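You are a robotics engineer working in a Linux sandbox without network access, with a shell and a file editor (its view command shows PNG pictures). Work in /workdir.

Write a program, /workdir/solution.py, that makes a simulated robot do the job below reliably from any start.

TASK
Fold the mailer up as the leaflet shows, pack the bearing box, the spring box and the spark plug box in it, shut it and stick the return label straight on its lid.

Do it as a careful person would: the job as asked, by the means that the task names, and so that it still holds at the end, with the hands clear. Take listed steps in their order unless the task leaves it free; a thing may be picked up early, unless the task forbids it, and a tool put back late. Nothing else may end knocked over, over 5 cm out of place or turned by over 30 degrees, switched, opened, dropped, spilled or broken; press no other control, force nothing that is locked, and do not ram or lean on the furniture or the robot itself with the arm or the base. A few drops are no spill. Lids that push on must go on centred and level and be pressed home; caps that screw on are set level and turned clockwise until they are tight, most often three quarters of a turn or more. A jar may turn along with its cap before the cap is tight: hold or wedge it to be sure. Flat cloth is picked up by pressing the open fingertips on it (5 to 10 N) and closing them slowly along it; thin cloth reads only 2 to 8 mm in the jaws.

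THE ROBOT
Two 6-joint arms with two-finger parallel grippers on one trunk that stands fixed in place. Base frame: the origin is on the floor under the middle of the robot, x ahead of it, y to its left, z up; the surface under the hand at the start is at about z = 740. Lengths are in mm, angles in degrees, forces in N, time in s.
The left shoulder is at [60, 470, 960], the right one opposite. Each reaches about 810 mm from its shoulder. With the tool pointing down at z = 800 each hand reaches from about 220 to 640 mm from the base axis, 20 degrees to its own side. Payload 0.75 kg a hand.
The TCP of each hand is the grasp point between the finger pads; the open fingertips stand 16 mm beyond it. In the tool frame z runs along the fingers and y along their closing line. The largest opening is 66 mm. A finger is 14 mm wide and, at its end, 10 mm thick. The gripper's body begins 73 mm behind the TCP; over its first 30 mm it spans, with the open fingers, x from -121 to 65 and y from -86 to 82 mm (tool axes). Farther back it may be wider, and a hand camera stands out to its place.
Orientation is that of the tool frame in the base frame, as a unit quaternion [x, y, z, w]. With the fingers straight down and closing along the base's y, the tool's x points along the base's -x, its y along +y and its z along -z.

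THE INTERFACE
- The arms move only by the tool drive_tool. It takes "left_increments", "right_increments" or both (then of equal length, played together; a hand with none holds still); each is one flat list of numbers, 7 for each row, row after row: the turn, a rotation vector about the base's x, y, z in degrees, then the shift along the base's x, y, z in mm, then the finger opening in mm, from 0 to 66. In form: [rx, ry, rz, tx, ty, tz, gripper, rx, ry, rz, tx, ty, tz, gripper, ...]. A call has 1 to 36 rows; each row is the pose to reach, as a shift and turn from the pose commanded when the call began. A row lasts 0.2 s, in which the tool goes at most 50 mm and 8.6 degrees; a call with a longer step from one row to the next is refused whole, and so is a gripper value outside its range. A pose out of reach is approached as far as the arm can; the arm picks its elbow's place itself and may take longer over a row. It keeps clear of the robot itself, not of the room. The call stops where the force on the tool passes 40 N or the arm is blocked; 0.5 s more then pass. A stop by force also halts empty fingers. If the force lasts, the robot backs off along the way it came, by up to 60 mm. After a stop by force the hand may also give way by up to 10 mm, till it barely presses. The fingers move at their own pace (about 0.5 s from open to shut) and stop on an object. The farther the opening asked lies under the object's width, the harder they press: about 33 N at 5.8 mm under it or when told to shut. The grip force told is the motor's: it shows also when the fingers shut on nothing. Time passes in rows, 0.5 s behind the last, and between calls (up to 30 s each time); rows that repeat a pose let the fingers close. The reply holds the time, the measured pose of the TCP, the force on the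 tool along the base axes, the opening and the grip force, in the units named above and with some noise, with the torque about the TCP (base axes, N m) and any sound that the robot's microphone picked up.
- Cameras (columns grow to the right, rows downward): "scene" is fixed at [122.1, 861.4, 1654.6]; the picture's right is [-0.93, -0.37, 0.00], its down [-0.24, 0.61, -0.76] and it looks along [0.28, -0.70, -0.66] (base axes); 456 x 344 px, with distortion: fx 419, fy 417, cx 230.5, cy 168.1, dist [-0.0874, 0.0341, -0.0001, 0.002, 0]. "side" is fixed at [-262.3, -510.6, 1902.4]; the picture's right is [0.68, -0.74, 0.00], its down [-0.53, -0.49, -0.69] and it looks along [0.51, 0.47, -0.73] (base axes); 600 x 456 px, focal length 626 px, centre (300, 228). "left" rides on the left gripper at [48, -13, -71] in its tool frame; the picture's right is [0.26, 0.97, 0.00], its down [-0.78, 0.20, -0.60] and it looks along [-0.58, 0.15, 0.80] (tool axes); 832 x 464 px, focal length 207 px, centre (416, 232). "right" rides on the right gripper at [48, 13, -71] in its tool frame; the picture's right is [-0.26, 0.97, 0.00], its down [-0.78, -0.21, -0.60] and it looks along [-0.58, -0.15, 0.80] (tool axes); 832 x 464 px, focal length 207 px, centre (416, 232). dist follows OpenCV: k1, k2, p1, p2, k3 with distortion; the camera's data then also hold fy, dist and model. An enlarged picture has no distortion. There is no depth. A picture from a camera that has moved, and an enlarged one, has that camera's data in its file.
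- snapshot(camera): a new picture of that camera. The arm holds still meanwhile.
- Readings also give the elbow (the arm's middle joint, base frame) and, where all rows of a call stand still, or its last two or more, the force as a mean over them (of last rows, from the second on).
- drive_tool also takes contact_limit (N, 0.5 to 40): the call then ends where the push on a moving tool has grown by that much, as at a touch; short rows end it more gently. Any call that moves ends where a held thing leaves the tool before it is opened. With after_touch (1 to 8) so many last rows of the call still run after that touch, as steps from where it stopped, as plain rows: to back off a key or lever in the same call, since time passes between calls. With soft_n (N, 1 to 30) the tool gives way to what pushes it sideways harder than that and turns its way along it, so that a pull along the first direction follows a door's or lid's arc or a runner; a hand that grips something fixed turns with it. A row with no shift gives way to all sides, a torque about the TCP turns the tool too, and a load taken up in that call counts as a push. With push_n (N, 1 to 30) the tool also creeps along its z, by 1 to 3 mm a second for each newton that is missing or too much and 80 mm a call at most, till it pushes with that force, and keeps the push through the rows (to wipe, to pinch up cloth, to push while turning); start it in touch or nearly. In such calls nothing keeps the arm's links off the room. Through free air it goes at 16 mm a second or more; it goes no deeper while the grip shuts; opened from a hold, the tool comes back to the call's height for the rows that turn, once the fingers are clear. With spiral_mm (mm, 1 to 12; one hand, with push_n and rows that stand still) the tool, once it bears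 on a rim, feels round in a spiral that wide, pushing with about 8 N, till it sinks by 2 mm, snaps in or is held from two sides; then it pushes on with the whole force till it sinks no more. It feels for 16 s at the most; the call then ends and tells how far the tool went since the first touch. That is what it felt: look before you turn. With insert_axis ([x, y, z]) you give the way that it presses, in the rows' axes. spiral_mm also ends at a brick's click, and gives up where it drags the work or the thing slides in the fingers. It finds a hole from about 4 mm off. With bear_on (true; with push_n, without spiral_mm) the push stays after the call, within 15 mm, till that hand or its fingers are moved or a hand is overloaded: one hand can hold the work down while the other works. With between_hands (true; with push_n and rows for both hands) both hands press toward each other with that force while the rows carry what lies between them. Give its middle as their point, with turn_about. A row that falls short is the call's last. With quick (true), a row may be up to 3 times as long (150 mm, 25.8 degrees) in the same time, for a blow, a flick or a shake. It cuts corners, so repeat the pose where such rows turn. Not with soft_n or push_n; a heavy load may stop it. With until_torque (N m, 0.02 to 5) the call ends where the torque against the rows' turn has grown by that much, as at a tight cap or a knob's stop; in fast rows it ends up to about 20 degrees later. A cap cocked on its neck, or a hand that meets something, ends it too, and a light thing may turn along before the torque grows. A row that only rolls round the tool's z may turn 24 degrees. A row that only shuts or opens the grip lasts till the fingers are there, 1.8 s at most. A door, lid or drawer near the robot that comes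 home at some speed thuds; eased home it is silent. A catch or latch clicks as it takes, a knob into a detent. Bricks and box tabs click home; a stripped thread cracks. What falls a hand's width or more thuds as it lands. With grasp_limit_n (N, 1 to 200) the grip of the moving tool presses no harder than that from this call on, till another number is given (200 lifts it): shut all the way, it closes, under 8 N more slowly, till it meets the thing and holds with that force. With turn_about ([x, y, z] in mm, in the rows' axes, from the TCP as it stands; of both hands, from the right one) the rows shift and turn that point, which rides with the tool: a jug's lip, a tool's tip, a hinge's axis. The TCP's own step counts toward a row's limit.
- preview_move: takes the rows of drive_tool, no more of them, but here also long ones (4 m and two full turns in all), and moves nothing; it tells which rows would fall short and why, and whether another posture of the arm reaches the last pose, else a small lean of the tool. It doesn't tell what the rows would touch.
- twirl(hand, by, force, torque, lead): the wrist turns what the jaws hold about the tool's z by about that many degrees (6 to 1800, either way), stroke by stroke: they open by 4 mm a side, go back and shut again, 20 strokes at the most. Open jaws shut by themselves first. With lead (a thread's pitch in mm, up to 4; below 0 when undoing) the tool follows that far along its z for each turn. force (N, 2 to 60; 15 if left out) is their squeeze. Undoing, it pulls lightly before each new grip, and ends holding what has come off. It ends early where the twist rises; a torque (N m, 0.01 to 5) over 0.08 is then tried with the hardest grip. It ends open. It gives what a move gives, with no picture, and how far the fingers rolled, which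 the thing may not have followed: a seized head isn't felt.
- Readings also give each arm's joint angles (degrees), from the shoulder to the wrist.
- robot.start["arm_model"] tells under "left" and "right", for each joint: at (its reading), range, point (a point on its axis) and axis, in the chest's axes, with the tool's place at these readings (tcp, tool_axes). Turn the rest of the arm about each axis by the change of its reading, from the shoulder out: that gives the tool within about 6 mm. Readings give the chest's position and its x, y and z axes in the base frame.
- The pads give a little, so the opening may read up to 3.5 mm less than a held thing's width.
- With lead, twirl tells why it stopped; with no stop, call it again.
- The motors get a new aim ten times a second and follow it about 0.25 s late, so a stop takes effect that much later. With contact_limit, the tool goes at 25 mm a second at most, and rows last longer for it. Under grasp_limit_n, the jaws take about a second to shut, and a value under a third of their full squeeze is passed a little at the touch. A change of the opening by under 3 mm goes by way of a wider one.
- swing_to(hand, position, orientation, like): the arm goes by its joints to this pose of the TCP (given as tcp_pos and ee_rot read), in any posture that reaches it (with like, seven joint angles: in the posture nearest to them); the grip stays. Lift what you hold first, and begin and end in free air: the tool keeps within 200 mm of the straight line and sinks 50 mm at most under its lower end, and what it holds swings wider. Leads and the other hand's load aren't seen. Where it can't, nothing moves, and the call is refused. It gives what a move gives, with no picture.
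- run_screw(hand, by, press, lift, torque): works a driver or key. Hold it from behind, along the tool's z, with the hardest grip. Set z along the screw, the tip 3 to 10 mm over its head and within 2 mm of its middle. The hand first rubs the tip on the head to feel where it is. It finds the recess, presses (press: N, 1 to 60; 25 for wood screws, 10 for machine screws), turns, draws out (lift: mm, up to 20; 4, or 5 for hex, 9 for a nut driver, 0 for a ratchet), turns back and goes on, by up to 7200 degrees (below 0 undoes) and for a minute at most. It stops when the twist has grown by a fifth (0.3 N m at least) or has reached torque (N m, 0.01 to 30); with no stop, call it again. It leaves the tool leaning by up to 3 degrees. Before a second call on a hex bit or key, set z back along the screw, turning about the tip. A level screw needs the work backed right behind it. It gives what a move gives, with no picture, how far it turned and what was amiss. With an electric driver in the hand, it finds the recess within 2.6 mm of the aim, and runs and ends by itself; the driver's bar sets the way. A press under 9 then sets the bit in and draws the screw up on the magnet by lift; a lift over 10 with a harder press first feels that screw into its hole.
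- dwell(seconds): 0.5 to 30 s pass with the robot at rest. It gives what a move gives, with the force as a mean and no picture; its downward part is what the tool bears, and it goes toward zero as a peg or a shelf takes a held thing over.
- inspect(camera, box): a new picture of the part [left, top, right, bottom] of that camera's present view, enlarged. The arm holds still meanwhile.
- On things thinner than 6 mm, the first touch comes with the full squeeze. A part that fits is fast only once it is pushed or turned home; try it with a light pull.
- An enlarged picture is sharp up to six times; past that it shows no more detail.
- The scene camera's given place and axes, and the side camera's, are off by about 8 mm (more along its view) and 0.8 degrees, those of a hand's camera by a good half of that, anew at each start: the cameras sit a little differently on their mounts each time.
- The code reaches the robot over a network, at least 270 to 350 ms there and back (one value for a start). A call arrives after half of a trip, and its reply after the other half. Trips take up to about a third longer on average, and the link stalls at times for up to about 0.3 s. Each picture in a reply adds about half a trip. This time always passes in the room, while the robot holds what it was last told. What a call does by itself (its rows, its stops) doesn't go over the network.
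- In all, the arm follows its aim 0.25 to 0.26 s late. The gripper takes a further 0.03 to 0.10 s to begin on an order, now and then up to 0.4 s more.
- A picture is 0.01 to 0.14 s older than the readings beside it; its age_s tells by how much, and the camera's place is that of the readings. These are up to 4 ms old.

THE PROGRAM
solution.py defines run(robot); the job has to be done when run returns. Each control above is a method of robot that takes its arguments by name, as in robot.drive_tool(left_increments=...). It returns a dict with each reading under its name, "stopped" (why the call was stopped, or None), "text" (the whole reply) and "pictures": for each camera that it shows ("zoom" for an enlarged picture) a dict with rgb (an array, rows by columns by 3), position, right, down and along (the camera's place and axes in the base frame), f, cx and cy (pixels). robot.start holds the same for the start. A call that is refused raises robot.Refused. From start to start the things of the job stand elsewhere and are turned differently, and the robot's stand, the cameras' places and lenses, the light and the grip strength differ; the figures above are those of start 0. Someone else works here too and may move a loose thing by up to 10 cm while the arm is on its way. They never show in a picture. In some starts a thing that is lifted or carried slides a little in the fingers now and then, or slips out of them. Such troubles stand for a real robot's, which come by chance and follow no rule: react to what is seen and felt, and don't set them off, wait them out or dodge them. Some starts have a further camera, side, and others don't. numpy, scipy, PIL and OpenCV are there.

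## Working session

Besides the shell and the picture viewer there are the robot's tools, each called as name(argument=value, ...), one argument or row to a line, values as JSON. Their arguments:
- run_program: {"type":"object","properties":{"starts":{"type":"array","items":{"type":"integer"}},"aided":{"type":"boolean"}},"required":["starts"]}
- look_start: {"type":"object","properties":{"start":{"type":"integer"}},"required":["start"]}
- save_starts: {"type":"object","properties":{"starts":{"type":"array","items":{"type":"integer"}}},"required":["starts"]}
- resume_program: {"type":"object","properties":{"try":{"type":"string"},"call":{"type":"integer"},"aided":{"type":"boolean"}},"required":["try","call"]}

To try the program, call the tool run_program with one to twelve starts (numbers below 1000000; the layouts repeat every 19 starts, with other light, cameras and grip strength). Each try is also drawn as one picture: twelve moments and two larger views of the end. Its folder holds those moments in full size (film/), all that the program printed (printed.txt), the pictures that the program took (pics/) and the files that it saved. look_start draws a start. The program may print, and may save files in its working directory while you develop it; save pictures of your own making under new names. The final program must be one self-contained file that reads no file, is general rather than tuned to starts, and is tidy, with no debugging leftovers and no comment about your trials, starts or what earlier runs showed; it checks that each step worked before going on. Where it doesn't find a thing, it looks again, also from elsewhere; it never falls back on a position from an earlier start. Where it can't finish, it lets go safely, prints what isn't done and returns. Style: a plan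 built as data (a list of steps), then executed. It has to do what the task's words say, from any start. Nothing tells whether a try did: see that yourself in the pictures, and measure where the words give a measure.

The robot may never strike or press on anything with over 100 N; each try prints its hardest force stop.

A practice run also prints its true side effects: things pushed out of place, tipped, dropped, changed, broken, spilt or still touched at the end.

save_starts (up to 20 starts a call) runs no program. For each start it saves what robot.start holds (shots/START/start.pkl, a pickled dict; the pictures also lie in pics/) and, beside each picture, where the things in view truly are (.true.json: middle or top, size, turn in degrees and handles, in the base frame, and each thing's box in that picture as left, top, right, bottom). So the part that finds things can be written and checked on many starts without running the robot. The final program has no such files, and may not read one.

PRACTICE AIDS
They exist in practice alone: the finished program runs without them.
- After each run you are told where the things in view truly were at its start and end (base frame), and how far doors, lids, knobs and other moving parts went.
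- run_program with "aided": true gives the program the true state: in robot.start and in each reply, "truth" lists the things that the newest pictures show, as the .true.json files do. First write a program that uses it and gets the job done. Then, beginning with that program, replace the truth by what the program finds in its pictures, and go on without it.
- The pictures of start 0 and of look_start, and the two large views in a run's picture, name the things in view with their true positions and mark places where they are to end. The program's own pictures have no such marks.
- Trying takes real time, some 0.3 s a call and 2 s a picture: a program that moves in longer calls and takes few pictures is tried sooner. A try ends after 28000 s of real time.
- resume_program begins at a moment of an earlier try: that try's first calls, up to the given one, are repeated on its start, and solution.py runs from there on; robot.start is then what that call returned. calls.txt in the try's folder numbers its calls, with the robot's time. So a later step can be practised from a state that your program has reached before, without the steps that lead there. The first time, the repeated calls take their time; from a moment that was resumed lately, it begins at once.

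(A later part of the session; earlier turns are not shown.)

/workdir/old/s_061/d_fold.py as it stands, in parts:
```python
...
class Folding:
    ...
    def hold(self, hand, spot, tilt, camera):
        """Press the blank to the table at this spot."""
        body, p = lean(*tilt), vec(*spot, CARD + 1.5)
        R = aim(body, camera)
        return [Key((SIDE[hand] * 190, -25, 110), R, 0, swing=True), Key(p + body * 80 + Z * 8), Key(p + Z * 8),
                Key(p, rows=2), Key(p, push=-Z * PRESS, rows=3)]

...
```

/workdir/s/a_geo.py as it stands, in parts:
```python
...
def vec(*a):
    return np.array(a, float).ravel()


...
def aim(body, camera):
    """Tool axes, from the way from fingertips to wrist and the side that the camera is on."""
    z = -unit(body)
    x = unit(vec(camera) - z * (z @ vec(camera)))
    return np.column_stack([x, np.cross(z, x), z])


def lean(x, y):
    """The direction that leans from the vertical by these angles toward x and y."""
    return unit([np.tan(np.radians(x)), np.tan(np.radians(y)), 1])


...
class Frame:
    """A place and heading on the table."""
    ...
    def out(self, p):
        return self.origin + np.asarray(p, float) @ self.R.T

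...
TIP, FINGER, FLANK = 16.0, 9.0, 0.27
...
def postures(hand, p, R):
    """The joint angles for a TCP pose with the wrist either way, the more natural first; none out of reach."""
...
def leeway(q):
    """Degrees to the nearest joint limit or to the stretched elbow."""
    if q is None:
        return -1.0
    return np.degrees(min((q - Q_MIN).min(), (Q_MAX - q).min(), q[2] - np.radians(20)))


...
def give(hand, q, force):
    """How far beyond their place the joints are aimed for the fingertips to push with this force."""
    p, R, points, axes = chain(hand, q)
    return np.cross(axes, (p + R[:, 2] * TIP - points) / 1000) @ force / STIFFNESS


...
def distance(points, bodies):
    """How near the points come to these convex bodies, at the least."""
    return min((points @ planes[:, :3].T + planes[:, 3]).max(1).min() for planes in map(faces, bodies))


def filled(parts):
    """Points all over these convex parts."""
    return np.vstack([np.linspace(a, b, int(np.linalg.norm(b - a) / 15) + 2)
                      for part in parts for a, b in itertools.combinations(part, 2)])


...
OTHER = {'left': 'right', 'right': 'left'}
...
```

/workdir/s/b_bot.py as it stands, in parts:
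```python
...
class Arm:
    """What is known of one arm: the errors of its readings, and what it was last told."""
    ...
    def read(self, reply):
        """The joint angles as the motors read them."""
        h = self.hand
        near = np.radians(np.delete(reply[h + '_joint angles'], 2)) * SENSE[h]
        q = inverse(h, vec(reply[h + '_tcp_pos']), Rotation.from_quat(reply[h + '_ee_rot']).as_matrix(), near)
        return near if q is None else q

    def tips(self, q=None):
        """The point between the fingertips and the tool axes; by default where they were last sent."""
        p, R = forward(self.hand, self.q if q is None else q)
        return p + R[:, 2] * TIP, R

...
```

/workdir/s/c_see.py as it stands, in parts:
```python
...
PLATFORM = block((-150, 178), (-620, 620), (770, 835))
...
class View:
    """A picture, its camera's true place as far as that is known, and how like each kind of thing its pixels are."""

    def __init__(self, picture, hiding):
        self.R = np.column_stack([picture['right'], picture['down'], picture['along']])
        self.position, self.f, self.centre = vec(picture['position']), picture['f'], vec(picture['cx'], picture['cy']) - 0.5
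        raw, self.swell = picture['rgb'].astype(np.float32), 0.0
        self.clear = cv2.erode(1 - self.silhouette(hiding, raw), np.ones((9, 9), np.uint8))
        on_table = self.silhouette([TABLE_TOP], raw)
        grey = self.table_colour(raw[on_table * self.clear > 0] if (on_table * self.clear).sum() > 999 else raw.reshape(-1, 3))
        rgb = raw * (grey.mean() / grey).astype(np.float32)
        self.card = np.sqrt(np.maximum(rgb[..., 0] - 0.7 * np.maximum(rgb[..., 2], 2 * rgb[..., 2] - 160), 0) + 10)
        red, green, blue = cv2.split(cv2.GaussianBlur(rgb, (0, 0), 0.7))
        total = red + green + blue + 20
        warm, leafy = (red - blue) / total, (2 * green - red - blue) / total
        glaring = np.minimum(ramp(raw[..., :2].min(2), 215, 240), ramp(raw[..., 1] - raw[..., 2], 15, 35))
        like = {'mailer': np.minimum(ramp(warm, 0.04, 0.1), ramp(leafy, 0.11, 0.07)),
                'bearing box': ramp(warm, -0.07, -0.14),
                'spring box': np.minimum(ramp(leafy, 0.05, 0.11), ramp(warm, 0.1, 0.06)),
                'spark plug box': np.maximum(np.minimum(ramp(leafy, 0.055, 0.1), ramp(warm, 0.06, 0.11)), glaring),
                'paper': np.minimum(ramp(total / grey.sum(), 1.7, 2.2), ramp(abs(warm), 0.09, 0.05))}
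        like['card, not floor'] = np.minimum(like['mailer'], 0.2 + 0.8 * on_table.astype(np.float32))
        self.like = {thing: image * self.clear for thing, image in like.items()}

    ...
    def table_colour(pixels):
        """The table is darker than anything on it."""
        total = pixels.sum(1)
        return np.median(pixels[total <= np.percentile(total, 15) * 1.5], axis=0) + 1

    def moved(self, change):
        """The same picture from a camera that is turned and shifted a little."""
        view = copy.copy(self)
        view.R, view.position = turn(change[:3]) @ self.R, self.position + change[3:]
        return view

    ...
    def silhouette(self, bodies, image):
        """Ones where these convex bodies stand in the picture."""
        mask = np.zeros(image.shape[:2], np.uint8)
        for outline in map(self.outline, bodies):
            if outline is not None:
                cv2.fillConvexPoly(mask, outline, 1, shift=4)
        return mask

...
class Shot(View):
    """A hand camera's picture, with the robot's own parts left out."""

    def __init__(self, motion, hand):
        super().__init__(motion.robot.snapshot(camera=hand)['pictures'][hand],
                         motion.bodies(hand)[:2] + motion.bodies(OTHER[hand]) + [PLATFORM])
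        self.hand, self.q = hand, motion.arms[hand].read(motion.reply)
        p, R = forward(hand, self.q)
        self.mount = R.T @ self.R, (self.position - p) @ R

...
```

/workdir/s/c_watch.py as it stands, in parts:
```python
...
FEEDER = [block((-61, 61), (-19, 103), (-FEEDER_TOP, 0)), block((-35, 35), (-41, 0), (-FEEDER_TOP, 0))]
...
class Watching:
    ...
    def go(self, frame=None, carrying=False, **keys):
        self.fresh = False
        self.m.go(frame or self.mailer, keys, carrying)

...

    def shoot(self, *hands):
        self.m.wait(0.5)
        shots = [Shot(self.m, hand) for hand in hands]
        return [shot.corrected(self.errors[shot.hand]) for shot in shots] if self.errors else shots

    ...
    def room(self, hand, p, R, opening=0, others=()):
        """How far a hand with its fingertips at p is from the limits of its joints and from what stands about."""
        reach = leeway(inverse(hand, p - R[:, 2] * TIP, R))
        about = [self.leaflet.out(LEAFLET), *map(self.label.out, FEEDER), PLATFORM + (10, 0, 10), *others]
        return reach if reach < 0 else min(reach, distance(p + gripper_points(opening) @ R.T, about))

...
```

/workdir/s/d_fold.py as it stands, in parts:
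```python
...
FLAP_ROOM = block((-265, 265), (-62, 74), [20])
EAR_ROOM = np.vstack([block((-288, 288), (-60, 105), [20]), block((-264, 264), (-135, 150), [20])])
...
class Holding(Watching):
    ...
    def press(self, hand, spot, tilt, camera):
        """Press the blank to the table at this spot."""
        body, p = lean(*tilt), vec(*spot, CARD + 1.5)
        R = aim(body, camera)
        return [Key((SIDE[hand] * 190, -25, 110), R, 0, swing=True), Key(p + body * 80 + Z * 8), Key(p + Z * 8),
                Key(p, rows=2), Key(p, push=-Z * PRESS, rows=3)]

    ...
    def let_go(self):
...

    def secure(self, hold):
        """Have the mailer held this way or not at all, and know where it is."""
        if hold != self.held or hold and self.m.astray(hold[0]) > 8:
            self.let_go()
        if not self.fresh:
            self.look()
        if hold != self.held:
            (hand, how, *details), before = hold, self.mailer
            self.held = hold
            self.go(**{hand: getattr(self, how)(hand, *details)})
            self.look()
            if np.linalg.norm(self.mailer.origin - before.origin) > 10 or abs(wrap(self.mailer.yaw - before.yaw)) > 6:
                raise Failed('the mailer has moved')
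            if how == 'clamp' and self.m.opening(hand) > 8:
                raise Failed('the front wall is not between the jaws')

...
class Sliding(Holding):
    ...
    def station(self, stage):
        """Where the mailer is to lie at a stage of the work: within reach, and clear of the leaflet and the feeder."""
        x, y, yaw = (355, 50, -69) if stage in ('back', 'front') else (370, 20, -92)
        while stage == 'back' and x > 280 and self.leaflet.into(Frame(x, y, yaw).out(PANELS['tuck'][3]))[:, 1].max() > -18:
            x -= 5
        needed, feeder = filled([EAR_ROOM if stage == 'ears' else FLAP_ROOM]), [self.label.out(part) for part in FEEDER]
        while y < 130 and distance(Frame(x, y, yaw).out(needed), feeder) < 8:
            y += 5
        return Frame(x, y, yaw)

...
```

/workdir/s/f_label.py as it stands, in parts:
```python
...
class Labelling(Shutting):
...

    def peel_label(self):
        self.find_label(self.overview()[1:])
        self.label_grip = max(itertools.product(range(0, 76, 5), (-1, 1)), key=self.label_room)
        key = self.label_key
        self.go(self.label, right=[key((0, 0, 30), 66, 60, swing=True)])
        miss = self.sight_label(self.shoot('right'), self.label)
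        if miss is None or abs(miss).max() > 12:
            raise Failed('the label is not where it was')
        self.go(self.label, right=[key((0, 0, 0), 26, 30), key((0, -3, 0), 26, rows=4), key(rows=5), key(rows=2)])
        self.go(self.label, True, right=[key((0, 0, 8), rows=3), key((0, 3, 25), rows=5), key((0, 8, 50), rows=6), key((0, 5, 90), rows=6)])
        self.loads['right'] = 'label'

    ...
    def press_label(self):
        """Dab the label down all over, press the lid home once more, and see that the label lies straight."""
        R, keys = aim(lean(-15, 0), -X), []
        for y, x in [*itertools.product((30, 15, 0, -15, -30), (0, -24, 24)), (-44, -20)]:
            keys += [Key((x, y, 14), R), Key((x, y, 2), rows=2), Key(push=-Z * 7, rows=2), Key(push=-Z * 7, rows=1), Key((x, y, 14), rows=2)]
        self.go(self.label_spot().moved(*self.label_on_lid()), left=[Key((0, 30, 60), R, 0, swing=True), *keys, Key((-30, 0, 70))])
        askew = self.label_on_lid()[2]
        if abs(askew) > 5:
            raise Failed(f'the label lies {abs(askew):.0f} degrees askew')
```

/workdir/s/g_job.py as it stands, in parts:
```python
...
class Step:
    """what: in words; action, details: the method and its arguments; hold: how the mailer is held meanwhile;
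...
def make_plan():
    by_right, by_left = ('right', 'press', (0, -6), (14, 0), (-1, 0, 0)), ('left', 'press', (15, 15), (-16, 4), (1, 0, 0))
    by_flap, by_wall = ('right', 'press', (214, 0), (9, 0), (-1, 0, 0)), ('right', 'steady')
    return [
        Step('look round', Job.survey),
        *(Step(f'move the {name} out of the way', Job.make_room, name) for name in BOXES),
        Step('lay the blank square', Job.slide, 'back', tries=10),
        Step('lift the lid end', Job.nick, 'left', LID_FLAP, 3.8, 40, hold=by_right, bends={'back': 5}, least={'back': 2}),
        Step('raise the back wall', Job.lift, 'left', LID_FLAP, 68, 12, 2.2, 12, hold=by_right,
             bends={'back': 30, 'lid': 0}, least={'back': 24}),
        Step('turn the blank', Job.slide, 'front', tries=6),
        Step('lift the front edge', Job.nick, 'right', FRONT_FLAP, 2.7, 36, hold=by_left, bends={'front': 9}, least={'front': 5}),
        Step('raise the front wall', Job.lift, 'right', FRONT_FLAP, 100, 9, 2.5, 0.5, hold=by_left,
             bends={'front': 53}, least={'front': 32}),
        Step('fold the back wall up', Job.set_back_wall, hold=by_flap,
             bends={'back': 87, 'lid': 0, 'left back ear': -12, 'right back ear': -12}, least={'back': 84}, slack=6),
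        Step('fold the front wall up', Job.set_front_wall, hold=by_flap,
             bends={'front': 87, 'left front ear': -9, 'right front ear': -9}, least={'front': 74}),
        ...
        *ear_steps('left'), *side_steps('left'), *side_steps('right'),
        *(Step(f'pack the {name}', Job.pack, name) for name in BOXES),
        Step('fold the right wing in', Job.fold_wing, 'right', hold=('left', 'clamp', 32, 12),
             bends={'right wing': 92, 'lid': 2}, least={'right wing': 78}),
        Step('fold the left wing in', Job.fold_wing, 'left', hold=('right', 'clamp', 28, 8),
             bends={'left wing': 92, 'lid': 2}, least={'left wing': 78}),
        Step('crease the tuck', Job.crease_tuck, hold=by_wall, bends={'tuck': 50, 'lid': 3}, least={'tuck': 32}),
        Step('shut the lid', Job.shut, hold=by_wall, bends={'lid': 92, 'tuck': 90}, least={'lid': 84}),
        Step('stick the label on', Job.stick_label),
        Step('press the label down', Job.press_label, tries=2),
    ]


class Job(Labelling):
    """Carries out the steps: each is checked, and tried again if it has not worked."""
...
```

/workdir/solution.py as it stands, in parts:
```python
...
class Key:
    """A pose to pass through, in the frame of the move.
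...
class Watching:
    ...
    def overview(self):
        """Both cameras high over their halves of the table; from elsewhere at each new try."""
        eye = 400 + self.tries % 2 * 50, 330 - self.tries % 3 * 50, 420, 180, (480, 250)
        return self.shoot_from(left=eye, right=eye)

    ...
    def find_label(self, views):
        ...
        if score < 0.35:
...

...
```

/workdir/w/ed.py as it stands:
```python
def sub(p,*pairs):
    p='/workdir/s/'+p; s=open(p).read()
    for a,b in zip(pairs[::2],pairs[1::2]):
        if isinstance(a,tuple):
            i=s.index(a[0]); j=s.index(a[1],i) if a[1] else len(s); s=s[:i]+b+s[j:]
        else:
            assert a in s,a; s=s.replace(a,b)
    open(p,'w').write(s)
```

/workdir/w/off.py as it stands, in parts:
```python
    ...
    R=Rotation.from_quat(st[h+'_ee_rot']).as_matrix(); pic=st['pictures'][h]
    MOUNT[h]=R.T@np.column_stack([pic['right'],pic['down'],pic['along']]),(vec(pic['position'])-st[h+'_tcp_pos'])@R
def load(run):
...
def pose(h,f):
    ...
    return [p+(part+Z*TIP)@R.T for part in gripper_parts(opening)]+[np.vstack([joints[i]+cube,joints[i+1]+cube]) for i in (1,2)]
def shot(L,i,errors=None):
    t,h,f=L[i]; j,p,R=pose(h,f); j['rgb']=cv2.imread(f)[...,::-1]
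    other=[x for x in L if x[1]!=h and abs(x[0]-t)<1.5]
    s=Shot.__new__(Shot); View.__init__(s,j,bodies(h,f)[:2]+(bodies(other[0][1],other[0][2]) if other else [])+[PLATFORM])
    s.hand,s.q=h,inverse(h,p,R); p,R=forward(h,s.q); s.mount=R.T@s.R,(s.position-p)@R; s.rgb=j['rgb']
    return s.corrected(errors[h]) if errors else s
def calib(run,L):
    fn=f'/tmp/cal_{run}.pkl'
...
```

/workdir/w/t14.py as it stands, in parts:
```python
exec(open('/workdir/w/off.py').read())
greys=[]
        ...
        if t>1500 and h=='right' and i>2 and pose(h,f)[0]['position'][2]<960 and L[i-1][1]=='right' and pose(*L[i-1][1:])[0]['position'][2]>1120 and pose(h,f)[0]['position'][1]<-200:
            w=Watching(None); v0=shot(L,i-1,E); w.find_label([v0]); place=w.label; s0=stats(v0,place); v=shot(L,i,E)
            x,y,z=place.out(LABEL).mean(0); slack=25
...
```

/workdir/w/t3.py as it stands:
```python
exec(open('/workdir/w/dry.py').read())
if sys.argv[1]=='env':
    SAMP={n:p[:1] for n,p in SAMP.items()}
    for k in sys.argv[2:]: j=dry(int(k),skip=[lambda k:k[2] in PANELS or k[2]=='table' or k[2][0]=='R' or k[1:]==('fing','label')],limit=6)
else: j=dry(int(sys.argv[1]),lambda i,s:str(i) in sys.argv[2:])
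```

View /tmp/a.png

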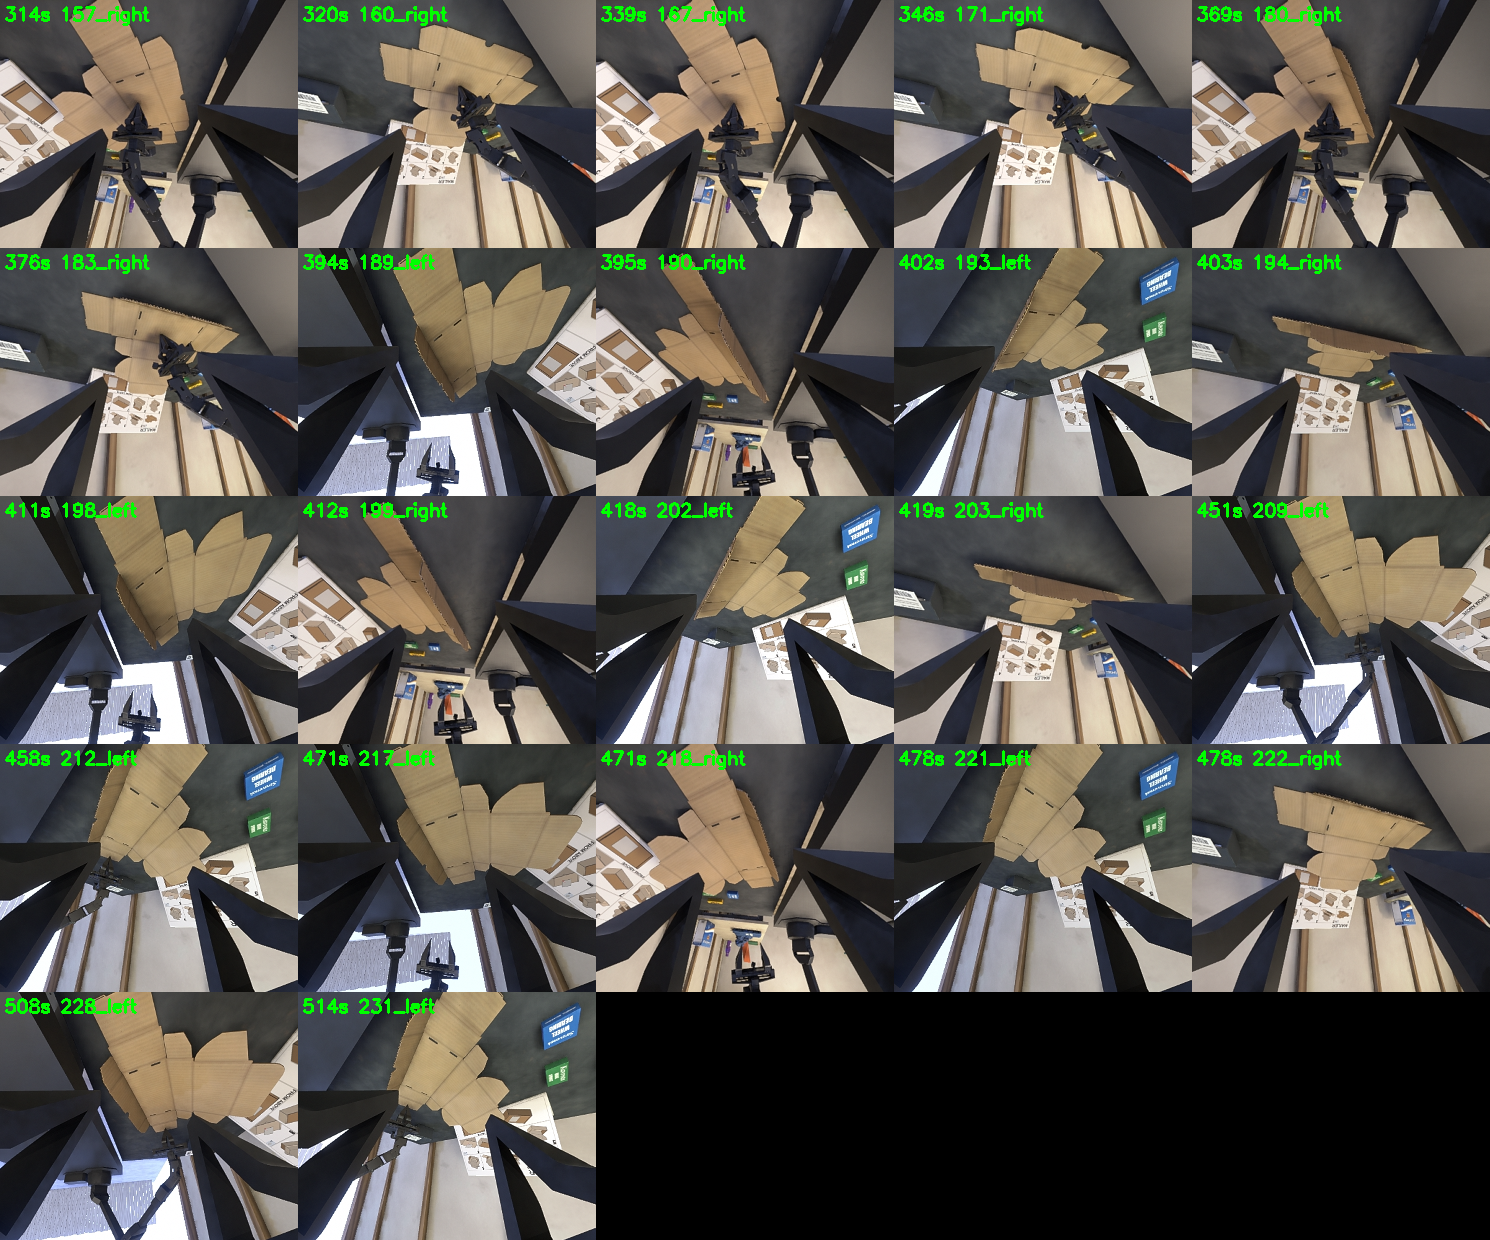

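```bash
cd /workdir; echo BEFORE; python3 w/t3.py 11 5 6 7 8 9 10; python3 w/t3.py 0 5 6 7 8 9 10
python3 - <<'E'
exec(open('w/ed.py').read())
sub('g_job.py',"('right', 'press', (0, -6), (14, 0), (-1, 0, 0))","('right', 'press', (0, -10), (14, -8), (-1, 0, 0))",
 "LID_FLAP, 68, 12, 2.2, 12, hold=by_right,\n             bends={'back': 30, 'lid': 0}, least={'back': 24})","LID_FLAP, 78, 12, 2.2, 15, hold=by_right,\n             bends={'back': 37, 'lid': 0}, least={'back': 30}, slack=6)")
E
echo AFTER; python3 w/t3.py 11 5 6 7 8 9 10; python3 w/t3.py 0 5 6 7 8 9 10
```

```text
BEFORE
11 5 lift the lid end | l.fing/lwing=-2#30@12 l.fing/lid=8#30@12 l.fing/tuck=9#30@18 r.rail/platform=15#30@24
11 6 raise the back wall | l.fing/lwing=-5#34@2 l.fing/lid=4#34@4 l.fing/tuck=4#35@6 r.rail/lid=6#34@14 r.rail/platform=15#35@6
11 7 turn the blank | l.fing/lwing=5#40@44 l.d405/lwing=6#40@26 r.rail/platform=15#38@0
11 8 lift the front edge | r.fing/front=-2#46@8 r.fing/rfront ear=3#46@8 r.rail/platform=9#45@24
11 9 raise the front wall | r.fing/front=-2#50@2 r.fing/rfront ear=1#50@2 r.rail/platform=10#49@19
11 10 fold the back wall up | l.fing/lwing=-7#60@16 l.fing/lid=-1#60@24 l.fing/back=0#60@28 l.fing/tuck=4#60@4 l.fing/lback ear=9#60@30
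11 time 1505 drags 3 staged 3 [[280, 50], [355, 50], [370, 20], [370, 20]]
0 5 lift the lid end | l.fing/lwing=-2#21@12 l.fing/lid=8#21@12 l.fing/tuck=9#21@18
0 6 raise the back wall | l.fing/lwing=-5#25@2 l.fing/lid=4#25@4 l.fing/tuck=4#26@6 r.rail/lid=6#25@14
0 8 lift the front edge | r.fing/front=-2#35@8 r.fing/rfront ear=3#35@8 r.rail/platform=10#34@24
0 9 raise the front wall | r.fing/front=-2#39@2 r.fing/rfront ear=1#39@2 r.rail/platform=10#38@19
0 10 fold the back wall up | l.fing/lwing=-7#49@16 l.fing/lid=-1#49@24 l.fing/back=0#49@28 l.fing/tuck=4#49@4 l.fing/lback ear=9#49@30
0 time 1439 drags 1 staged 2 [[355, 50], [355, 50], [370, 20], [370, 20]]
AFTER
11 5 lift the lid end | l.fing/lwing=-2#30@12 r.rail/platform=-1#26@43 l.fing/lid=8#30@12 l.fing/tuck=9#30@18
11 6 raise the back wall | l.fing/lwing=-5#34@2 r.rail/platform=-1#34@0 l.fing/lid=4#34@4 l.fing/tuck=4#35@4 r.rail/lid=8#34@16
11 7 turn the blank | l.rail/lwing=-11#40@44 r.rail/platform=-1#38@0 l.d405/bearing=7#40@48 l.rail/lid=9#40@48 l.fing/lwing=10#40@48
11 8 lift the front edge | r.fing/front=-2#46@8 r.fing/rfront ear=3#46@8 r.rail/platform=9#45@24
11 9 raise the front wall | r.fing/front=-2#50@2 r.fing/rfront ear=1#50@2 r.rail/platform=10#49@19
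11 10 fold the back wall up | l.fing/lwing=-7#60@16 l.fing/lid=-1#60@24 l.fing/back=0#60@28 l.fing/tuck=4#60@2 l.fing/lback ear=9#60@30
11 time 1510 drags 3 staged 3 [[280, 50], [355, 50], [370, 20], [370, 20]]
0 5 lift the lid end | l.fing/lwing=-2#21@12 l.fing/lid=8#21@12 l.fing/tuck=9#21@18
0 6 raise the back wall | l.fing/lwing=-5#25@2 l.fing/lid=4#25@4 l.fing/tuck=4#26@4 r.rail/lid=8#25@16
0 8 lift the front edge | r.fing/front=-2#35@8 r.fing/rfront ear=3#35@8 r.rail/platform=10#34@24
0 9 raise the front wall | r.fing/front=-2#39@2 r.fing/rfront ear=1#39@2 r.rail/platform=10#38@19
0 10 fold the back wall up | l.fing/lwing=-7#49@16 l.fing/lid=-1#49@24 l.fing/back=0#49@28 l.fing/tuck=4#49@2 l.fing/lback ear=9#49@30
0 time 1442 drags 1 staged 2 [[355, 50], [355, 50], [370, 20], [370, 20]]
```

```bash
cd /workdir; cp old/s_074/g_job.py s/g_job.py; python3 - <<'E'
exec(open('w/ed.py').read())
sub('d_fold.py','''        """Have the mailer held this way or not at all, and know where it is."""
        if hold != self.held or hold''','''        """Have the mailer held this way or not at all, and know where it is."""
        if self.held and hold and hold[:2] == (OTHER[self.held[0]], 'press'):
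            self.hand_over(hold)
        if hold != self.held or hold''',
'''    def secure(self, hold):''','''    def hand_over(self, hold):
        """Press with the other hand before letting go: with its lid half raised, the blank easily tips over."""
        hand, _, *details = hold
        self.go(**{hand: self.press(hand, *details)})
        self.let_go()
        self.held = hold

    def secure(self, hold):''')
sub('c_see.py','def __init__(self, picture, hiding):','def __init__(self, picture, hiding, dark):',
'''        grey = self.table_colour(raw[on_table * self.clear > 0] if (on_table * self.clear).sum() > 999 else raw.reshape(-1, 3))
''','''        bare = on_table * self.clear > self.silhouette(dark, raw)
        grey = self.table_colour(raw[bare] if bare.sum() > 999 else raw.reshape(-1, 3))
''',
'''"""The table is darker than anything on it."""''','''"""The table is darker than all the rest on it."""''',
'''    """A picture, its camera's true place as far as that is known, and how like each kind of thing its pixels are."""
''','''    """A picture, its camera's true place as far as that is known, and how like each kind of thing its pixels are.

    hiding: the bodies that block the view; dark: those that must not be taken for the table.
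    """
''',
'def __init__(self, motion, hand):\n        super','def __init__(self, motion, hand, dark):\n        super',
"+ [PLATFORM])\n        self.hand","+ [PLATFORM], dark)\n        self.hand")
sub('c_watch.py','''        shots = [Shot(self.m, hand) for hand in hands]''','''        shots = [Shot(self.m, hand, self.feeder()) for hand in hands]''',
'''    def shoot(self, *hands):''','''    def feeder(self):
        return [self.label.out(part) for part in FEEDER] if self.label else []

    def shoot(self, *hands):''',
"*map(self.label.out, FEEDER), PLATFORM","*self.feeder(), PLATFORM")
sub('d_fold.py','''        needed, feeder = filled([EAR_ROOM if stage == 'ears' else FLAP_ROOM]), [self.label.out(part) for part in FEEDER]
        while y < 130 and distance(Frame(x, y, yaw).out(needed), feeder) < 8:''','''        needed = filled([EAR_ROOM if stage == 'ears' else FLAP_ROOM])
        while y < 130 and distance(Frame(x, y, yaw).out(needed), self.feeder()) < 8:''')
E
grep -n "FEEDER" s/[a-w]_*.py | cut -c1-150
cat s/[a-w]_*.py > /tmp/sol.py
sed -i 's/^def shot(L,i,errors=None):/def shot(L,i,errors=None,dark=()):/; s/if other else \[\])+\[PLATFORM\])/if other else [])+[PLATFORM],dark)/' w/off.py
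sed -i 's/v=shot(L,i,E)/v=shot(L,i,E,w.feeder())/' w/t13.py w/t14.py
SOL=/tmp/sol.py python3 w/t14.py 075_start75 075_start94 074_start68 075_start91 074_start62; SOL=/tmp/sol.py python3 w/t13.py 075_start75; python3 w/t3.py 11 9 10;  python3 w/t3.py 13 9 10
```

```text
s/c_watch.py:6:LABEL, FEEDER_TOP = rectangle(70, 80), 75.0
s/c_watch.py:7:FEEDER = [block((-61, 61), (-19, 103), (-FEEDER_TOP, 0)), block((-35, 35), (-41, 0), (-FEEDER_TOP, 0))]
s/c_watch.py:47:        return [self.label.out(part) for part in FEEDER] if self.label else []
s/c_watch.py:85:        place, score = search(views, 'paper', TABLE + FEEDER_TOP, [LABEL], [grown(LABEL, 20)],
s/c_watch.py:89:        self.label = measure(views, 'paper', LABEL, place.moved(z=FEEDER_TOP))[0]
75 far  grey [107. 106.  98.] n 88621 table p15/50 [262. 322.] | label p75 765 ring p50/90 [311. 364.]
75 near grey [75. 74. 69.] n 11624 table p15/50 [143. 268.] | label p75 683 ring p50/90 [267. 300.] 0.75 0.93
94 far  grey [81. 78. 71.] n 89287 table p15/50 [197. 235.] | label p75 756 ring p50/90 [232. 265.]
94 near grey [86. 83. 76.] n 11884 table p15/50 [163. 251.] | label p75 761 ring p50/90 [253. 278.] 0.75 0.95
68 far  grey [71. 72. 70.] n 82646 table p15/50 [176. 219.] | label p75 730 ring p50/90 [216. 230.]
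68 near grey [87. 86. 86.] n 27083 table p15/50 [174. 246.] | label p75 717 ring p50/90 [218. 260.] 0.70 0.95
91 far  grey [80. 83. 81.] n 92322 table p15/50 [216. 245.] | label p75 699 ring p50/90 [201. 221.]
91 near grey [83. 87. 88.] n 106935 table p15/50 [231. 252.] | label p75 735 ring p50/90 [218. 643.] 0.67 0.89
62 far  grey [55. 53. 49.] n 91638 table p15/50 [131. 157.] | label p75 552 ring p50/90 [155. 166.]
62 near grey [70. 68. 66.] n 69831 table p15/50 [175. 200.] | label p75 634 ring p50/90 [182. 212.] 0.77 0.95
075_start75 1728.2 [ 320. -452.  815.] -83 score 0.75 seen 0.93 [ 0.2 -0.7  0.4]
075_start75 1759.3 [ 320. -451.  815.] -83 score 0.76 seen 0.93 [ 0.6 -1.2  0.5]
075_start75 1789.9 [ 320. -452.  815.] -83 score 0.77 seen 0.93 [ 0.5 -1.2  0.5]
075_start75 1819.8 [ 320. -451.  815.] -83 score 0.76 seen 0.93 [ 0.3 -1.   0.5]
11 9 raise the front wall | r.fing/front=-2#50@2 r.fing/rfront ear=1#50@2 r.rail/platform=10#49@19
11 10 fold the back wall up | l.fing/lwing=-7#59@16 l.fing/lid=-1#59@24 l.fing/back=0#59@28 l.fing/tuck=4#59@4 l.fing/lback ear=9#59@30
11 time 1499 drags 3 staged 3 [[280, 50], [355, 50], [370, 20], [370, 20]]
13 9 raise the front wall | r.fing/front=-2#32@2 r.fing/rfront ear=1#32@2 r.rail/platform=10#31@19
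13 10 fold the back wall up | l.fing/lwing=-7#41@16 l.fing/lid=-1#41@24 l.fing/back=0#41@28 l.fing/tuck=4#41@4 l.fing/lback ear=9#41@30
13 time 1416 drags 1 staged 1 [[355, 70], [355, 70], [370, 110], [370, 65]]
```

```bash
cd /workdir; cat > /tmp/t.py <<'E'
exec(open('/tmp/sol.py').read())
np.set_printoptions(precision=1,suppress=True)
for y0 in (20,45,68,100):
    F=Frame(368,y0,-92).moved(20,z=65); R=F.R@aim(lean(-15,0),-X)
    for x,y in ((0,30),(0,-30),(-20,-44)):
        p=F.out((x,y,2))
        for q in postures('left',p-R[:,2]*TIP,R)[:1]:
            d=lambda f:F.R.T@(Arm('left').tips(q+give('left',q,F.R@vec(f)))[0]-p)
            print(y0,x,y,np.degrees(q),round(leeway(q)),d((0,0,-7)),d((0,-2,-7)),d((0,-5,-12)))
E
python3 /tmp/t.py
cat > w/t15.py <<'E'
exec(open('/workdir/w/off.py').read())
ims=[]
for run in sys.argv[1:]:
    L=load(run); E=calib(run,L); k=0
    for i,(t,h,f) in enumerate(L):
        j=pose(h,f)[0]
        if t>1500 and h=='left' and abs(j['position'][2]-1040)<25 and j['along'][2]<-.85 and L[i-1][0]<t-1.5 and (i+1==len(L) or L[i+1][0]>t+1.5) and abs(j['position'][1])<110:
            k+=1
            if k>1 and i+1<len(L): continue
            v=shot(L,i,E); ims.append(cv2.cvtColor((v.like['paper']*127+128).astype(np.uint8),cv2.COLOR_GRAY2BGR)[20:250,335:495].copy()); cv2.putText(ims[-1],run[9:],(2,16),0,.5,(0,255,0),2)
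while len(ims)%10: ims.append(ims[0]*0)
cv2.imwrite('/tmp/a.png',np.vstack([np.hstack(ims[i:i+10]) for i in range(0,len(ims),10)]))
E
SOL=/tmp/sol.py python3 w/t15.py $(cd runs; ls -d 074_* 075_*)
```

```text
20 0 30 [-50.8  46.   65.6 -11.7  57.6  46.6] 24 [ -3.5  -2.3 -10.5] [ -1.7  -5.5 -11.2] [ -1.8 -12.1 -19.6]
20 0 -30 [-55.9  38.7  79.4 -11.4  50.2  42.5] 31 [-3.6 -2.1 -9.4] [-2.2 -5.2 -9.9] [ -2.9 -11.4 -17.4]
20 -20 -44 [-55.9  34.5  87.2 -12.1  46.7  43.5] 35 [-3.5 -2.  -8.6] [-2.3 -5.  -9.2] [ -3.2 -10.8 -16.1]
45 0 30 [-49.   42.1  73.  -12.5  54.5  49.4] 28 [-3.4 -2.4 -9.9] [ -1.8  -5.3 -10.5] [ -1.9 -11.5 -18.4]
45 0 -30 [-54.3  35.2  86.  -12.4  47.5  45.2] 35 [-3.4 -2.1 -8.7] [-2.2 -5.  -9.3] [ -3.  -10.9 -16.3]
45 -20 -44 [-54.1  31.3  93.3 -13.2  44.3  46.4] 39 [-3.3 -2.1 -7.9] [-2.3 -4.8 -8.5] [ -3.2 -10.3 -15. ]
68 0 30 [-47.3  38.9  79.  -13.4  52.1  52. ] 31 [-3.3 -2.5 -9.2] [-1.8 -5.2 -9.9] [ -2.  -11.1 -17.4]
68 0 -30 [-52.6  32.2  91.6 -13.4  45.3  47.9] 38 [-3.3 -2.2 -8.1] [-2.2 -4.8 -8.7] [ -3.  -10.4 -15.3]
68 -20 -44 [-52.3  28.5  98.4 -14.2  42.4  49.3] 42 [-3.2 -2.2 -7.4] [-2.2 -4.6 -7.9] [ -3.2  -9.9 -14. ]
100 0 30 [-44.7  35.   86.4 -14.5  49.3  56. ] 35 [-3.1 -2.5 -8.4] [-1.8 -5.  -9.1] [ -2.1 -10.5 -16.1]
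100 0 -30 [-50.   28.4  98.6 -14.8  42.8  51.9] 42 [-3.1 -2.3 -7.3] [-2.1 -4.6 -7.9] [ -3.   -9.9 -14. ]
100 -20 -44 [-49.6  24.8 105.  -15.7  40.1  53.5] 45 [-3.  -2.2 -6.6] [-2.2 -4.4 -7.2] [ -3.2  -9.4 -12.8]
```

View /tmp/a.png

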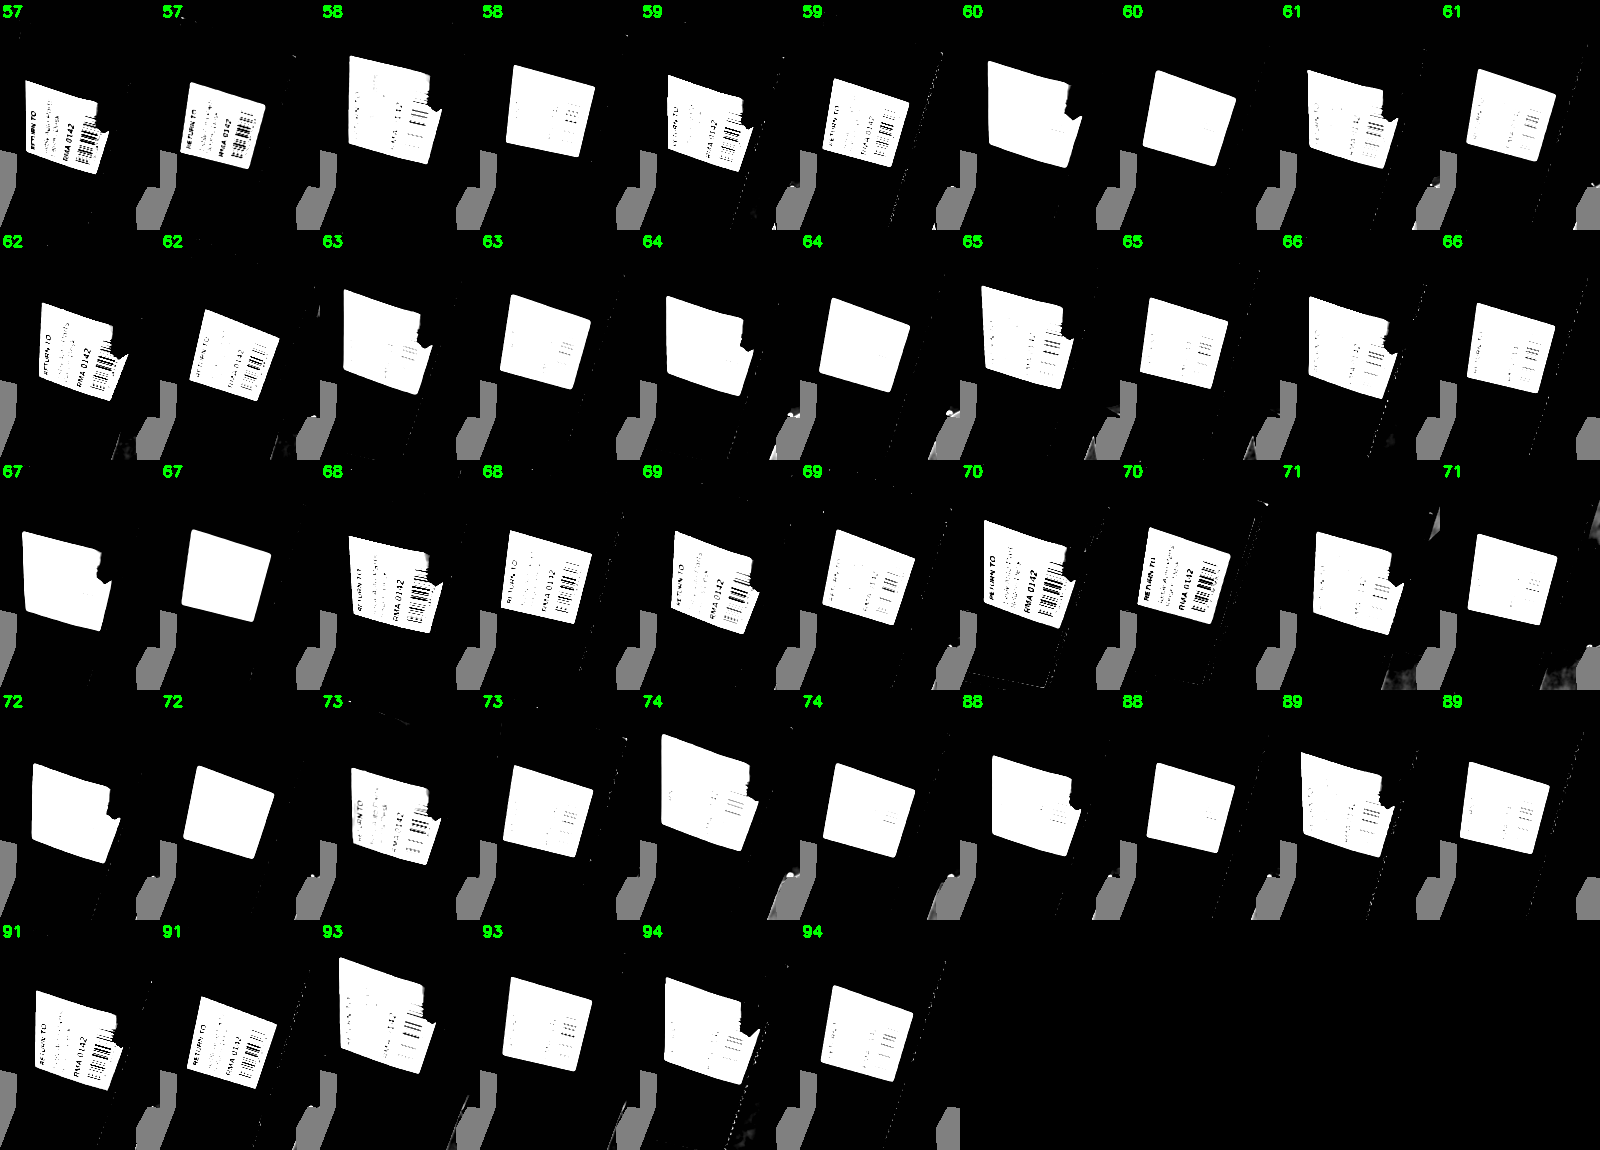

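```bash
cd /workdir; python3 - <<'E'
exec(open('w/ed.py').read())
sub('f_label.py','''        """Dab the label down all over, press the lid home once more, and see that the label lies straight."""
        R, keys = aim(lean(-15, 0), -X), []''','''        """Dab the label down all over, drawing the lid toward the front wall, and see that the label lies straight."""
        R, push, keys = aim(lean(-15, 0), -X), (0, -2, -7), []''',
"Key(push=-Z * 7, rows=2), Key(push=-Z * 7, rows=1)","Key(push=push, rows=2), Key(push=push, rows=1)",
'''    def peel_label(self):
        self.find_label(self.overview()[1:])
''','''    def peel_label(self):
        """Find the label from above and check it from near by; the check is waived once it keeps being found in one place."""
        before = self.label
        self.find_label(self.overview()[1:])
        sure = self.tries > 1 and np.linalg.norm(self.label.origin - before.origin) < 5
''',
"        if miss is None or abs(miss).max() > 12:","        if not sure and (miss is None or abs(miss).max() > 12):")
sub('g_job.py',"Step('stick the label on', Job.stick_label),","Step('stick the label on', Job.stick_label, tries=6),")
E
cat s/[a-w]_*.py > solution.py; diff old/solution_074.py solution.py; python3 -m pyflakes solution.py 2>&1 | head; python3 w/t3.py 13 35 36; cp solution.py old/solution_076.py; cp -r s old/s_076
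```

```text
538c538
<     """A picture, its camera's true place as far as that is known, and how like each kind of thing its pixels are."""
---
>     """A picture, its camera's true place as far as that is known, and how like each kind of thing its pixels are.
540c540,543
<     def __init__(self, picture, hiding):
---
>     hiding: the bodies that block the view; dark: those that must not be taken for the table.
>     """
> 
>     def __init__(self, picture, hiding, dark):
546c549,550
<         grey = self.table_colour(raw[on_table * self.clear > 0] if (on_table * self.clear).sum() > 999 else raw.reshape(-1, 3))
---
>         bare = on_table * self.clear > self.silhouette(dark, raw)
>         grey = self.table_colour(raw[bare] if bare.sum() > 999 else raw.reshape(-1, 3))
563c567
<         """The table is darker than anything on it."""
---
>         """The table is darker than all the rest on it."""
848c852
<     def __init__(self, motion, hand):
---
>     def __init__(self, motion, hand, dark):
850c854
<                          motion.bodies(hand)[:2] + motion.bodies(OTHER[hand]) + [PLATFORM])
---
>                          motion.bodies(hand)[:2] + motion.bodies(OTHER[hand]) + [PLATFORM], dark)
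919a924,926
>     def feeder(self):
>         return [self.label.out(part) for part in FEEDER] if self.label else []
> 
922c929
<         shots = [Shot(self.m, hand) for hand in hands]
---
>         shots = [Shot(self.m, hand, self.feeder()) for hand in hands]
975c982
<         about = [self.leaflet.out(LEAFLET), *map(self.label.out, FEEDER), PLATFORM + (10, 0, 10), *others]
---
>         about = [self.leaflet.out(LEAFLET), *self.feeder(), PLATFORM + (10, 0, 10), *others]
1094a1102,1108
>     def hand_over(self, hold):
>         """Press with the other hand before letting go: with its lid half raised, the blank easily tips over."""
>         hand, _, *details = hold
>         self.go(**{hand: self.press(hand, *details)})
>         self.let_go()
>         self.held = hold
> 
1096a1111,1112
>         if self.held and hold and hold[:2] == (OTHER[self.held[0]], 'press'):
>             self.hand_over(hold)
1125,1126c1141,1142
<         needed, feeder = filled([EAR_ROOM if stage == 'ears' else FLAP_ROOM]), [self.label.out(part) for part in FEEDER]
<         while y < 130 and distance(Frame(x, y, yaw).out(needed), feeder) < 8:
---
>         needed = filled([EAR_ROOM if stage == 'ears' else FLAP_ROOM])
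>         while y < 130 and distance(Frame(x, y, yaw).out(needed), self.feeder()) < 8:
1650a1667,1668
>         """Find the label from above and check it from near by; the check is waived once it keeps being found in one place."""
>         before = self.label
1651a1670
>         sure = self.tries > 1 and np.linalg.norm(self.label.origin - before.origin) < 5
1656c1675
<         if miss is None or abs(miss).max() > 12:
---
>         if not sure and (miss is None or abs(miss).max() > 12):
1708,1709c1727,1728
<         """Dab the label down all over, press the lid home once more, and see that the label lies straight."""
<         R, keys = aim(lean(-15, 0), -X), []
---
>         """Dab the label down all over, drawing the lid toward the front wall, and see that the label lies straight."""
>         R, push, keys = aim(lean(-15, 0), -X), (0, -2, -7), []
1711c1730
<             keys += [Key((x, y, 14), R), Key((x, y, 2), rows=2), Key(push=-Z * 7, rows=2), Key(push=-Z * 7, rows=1), Key((x, y, 14), rows=2)]
---
>             keys += [Key((x, y, 14), R), Key((x, y, 2), rows=2), Key(push=push, rows=2), Key(push=push, rows=1), Key((x, y, 14), rows=2)]
1780c1799
<         Step('stick the label on', Job.stick_label),
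---
>         Step('stick the label on', Job.stick_label, tries=6),
python3.13: No module named pyflakes
13 35 stick the label on | r.fing/label=-11#195@8 l.fing/lid=-2#203@0 r.fing/router=-0#191@0 r.fing/rtop=-0#191@0 r.fing/lid=1#202@0 r.fing/tuck=2#202@0 r.fing/feeder=2#195@10
13 36 press the label down | l.fing/tuck=-2#207@166 l.fing/lid=-2#207@140 l.fing/front=5#207@168
13 time 1416 drags 1 staged 1 [[355, 70], [355, 70], [370, 110], [370, 65]]
```

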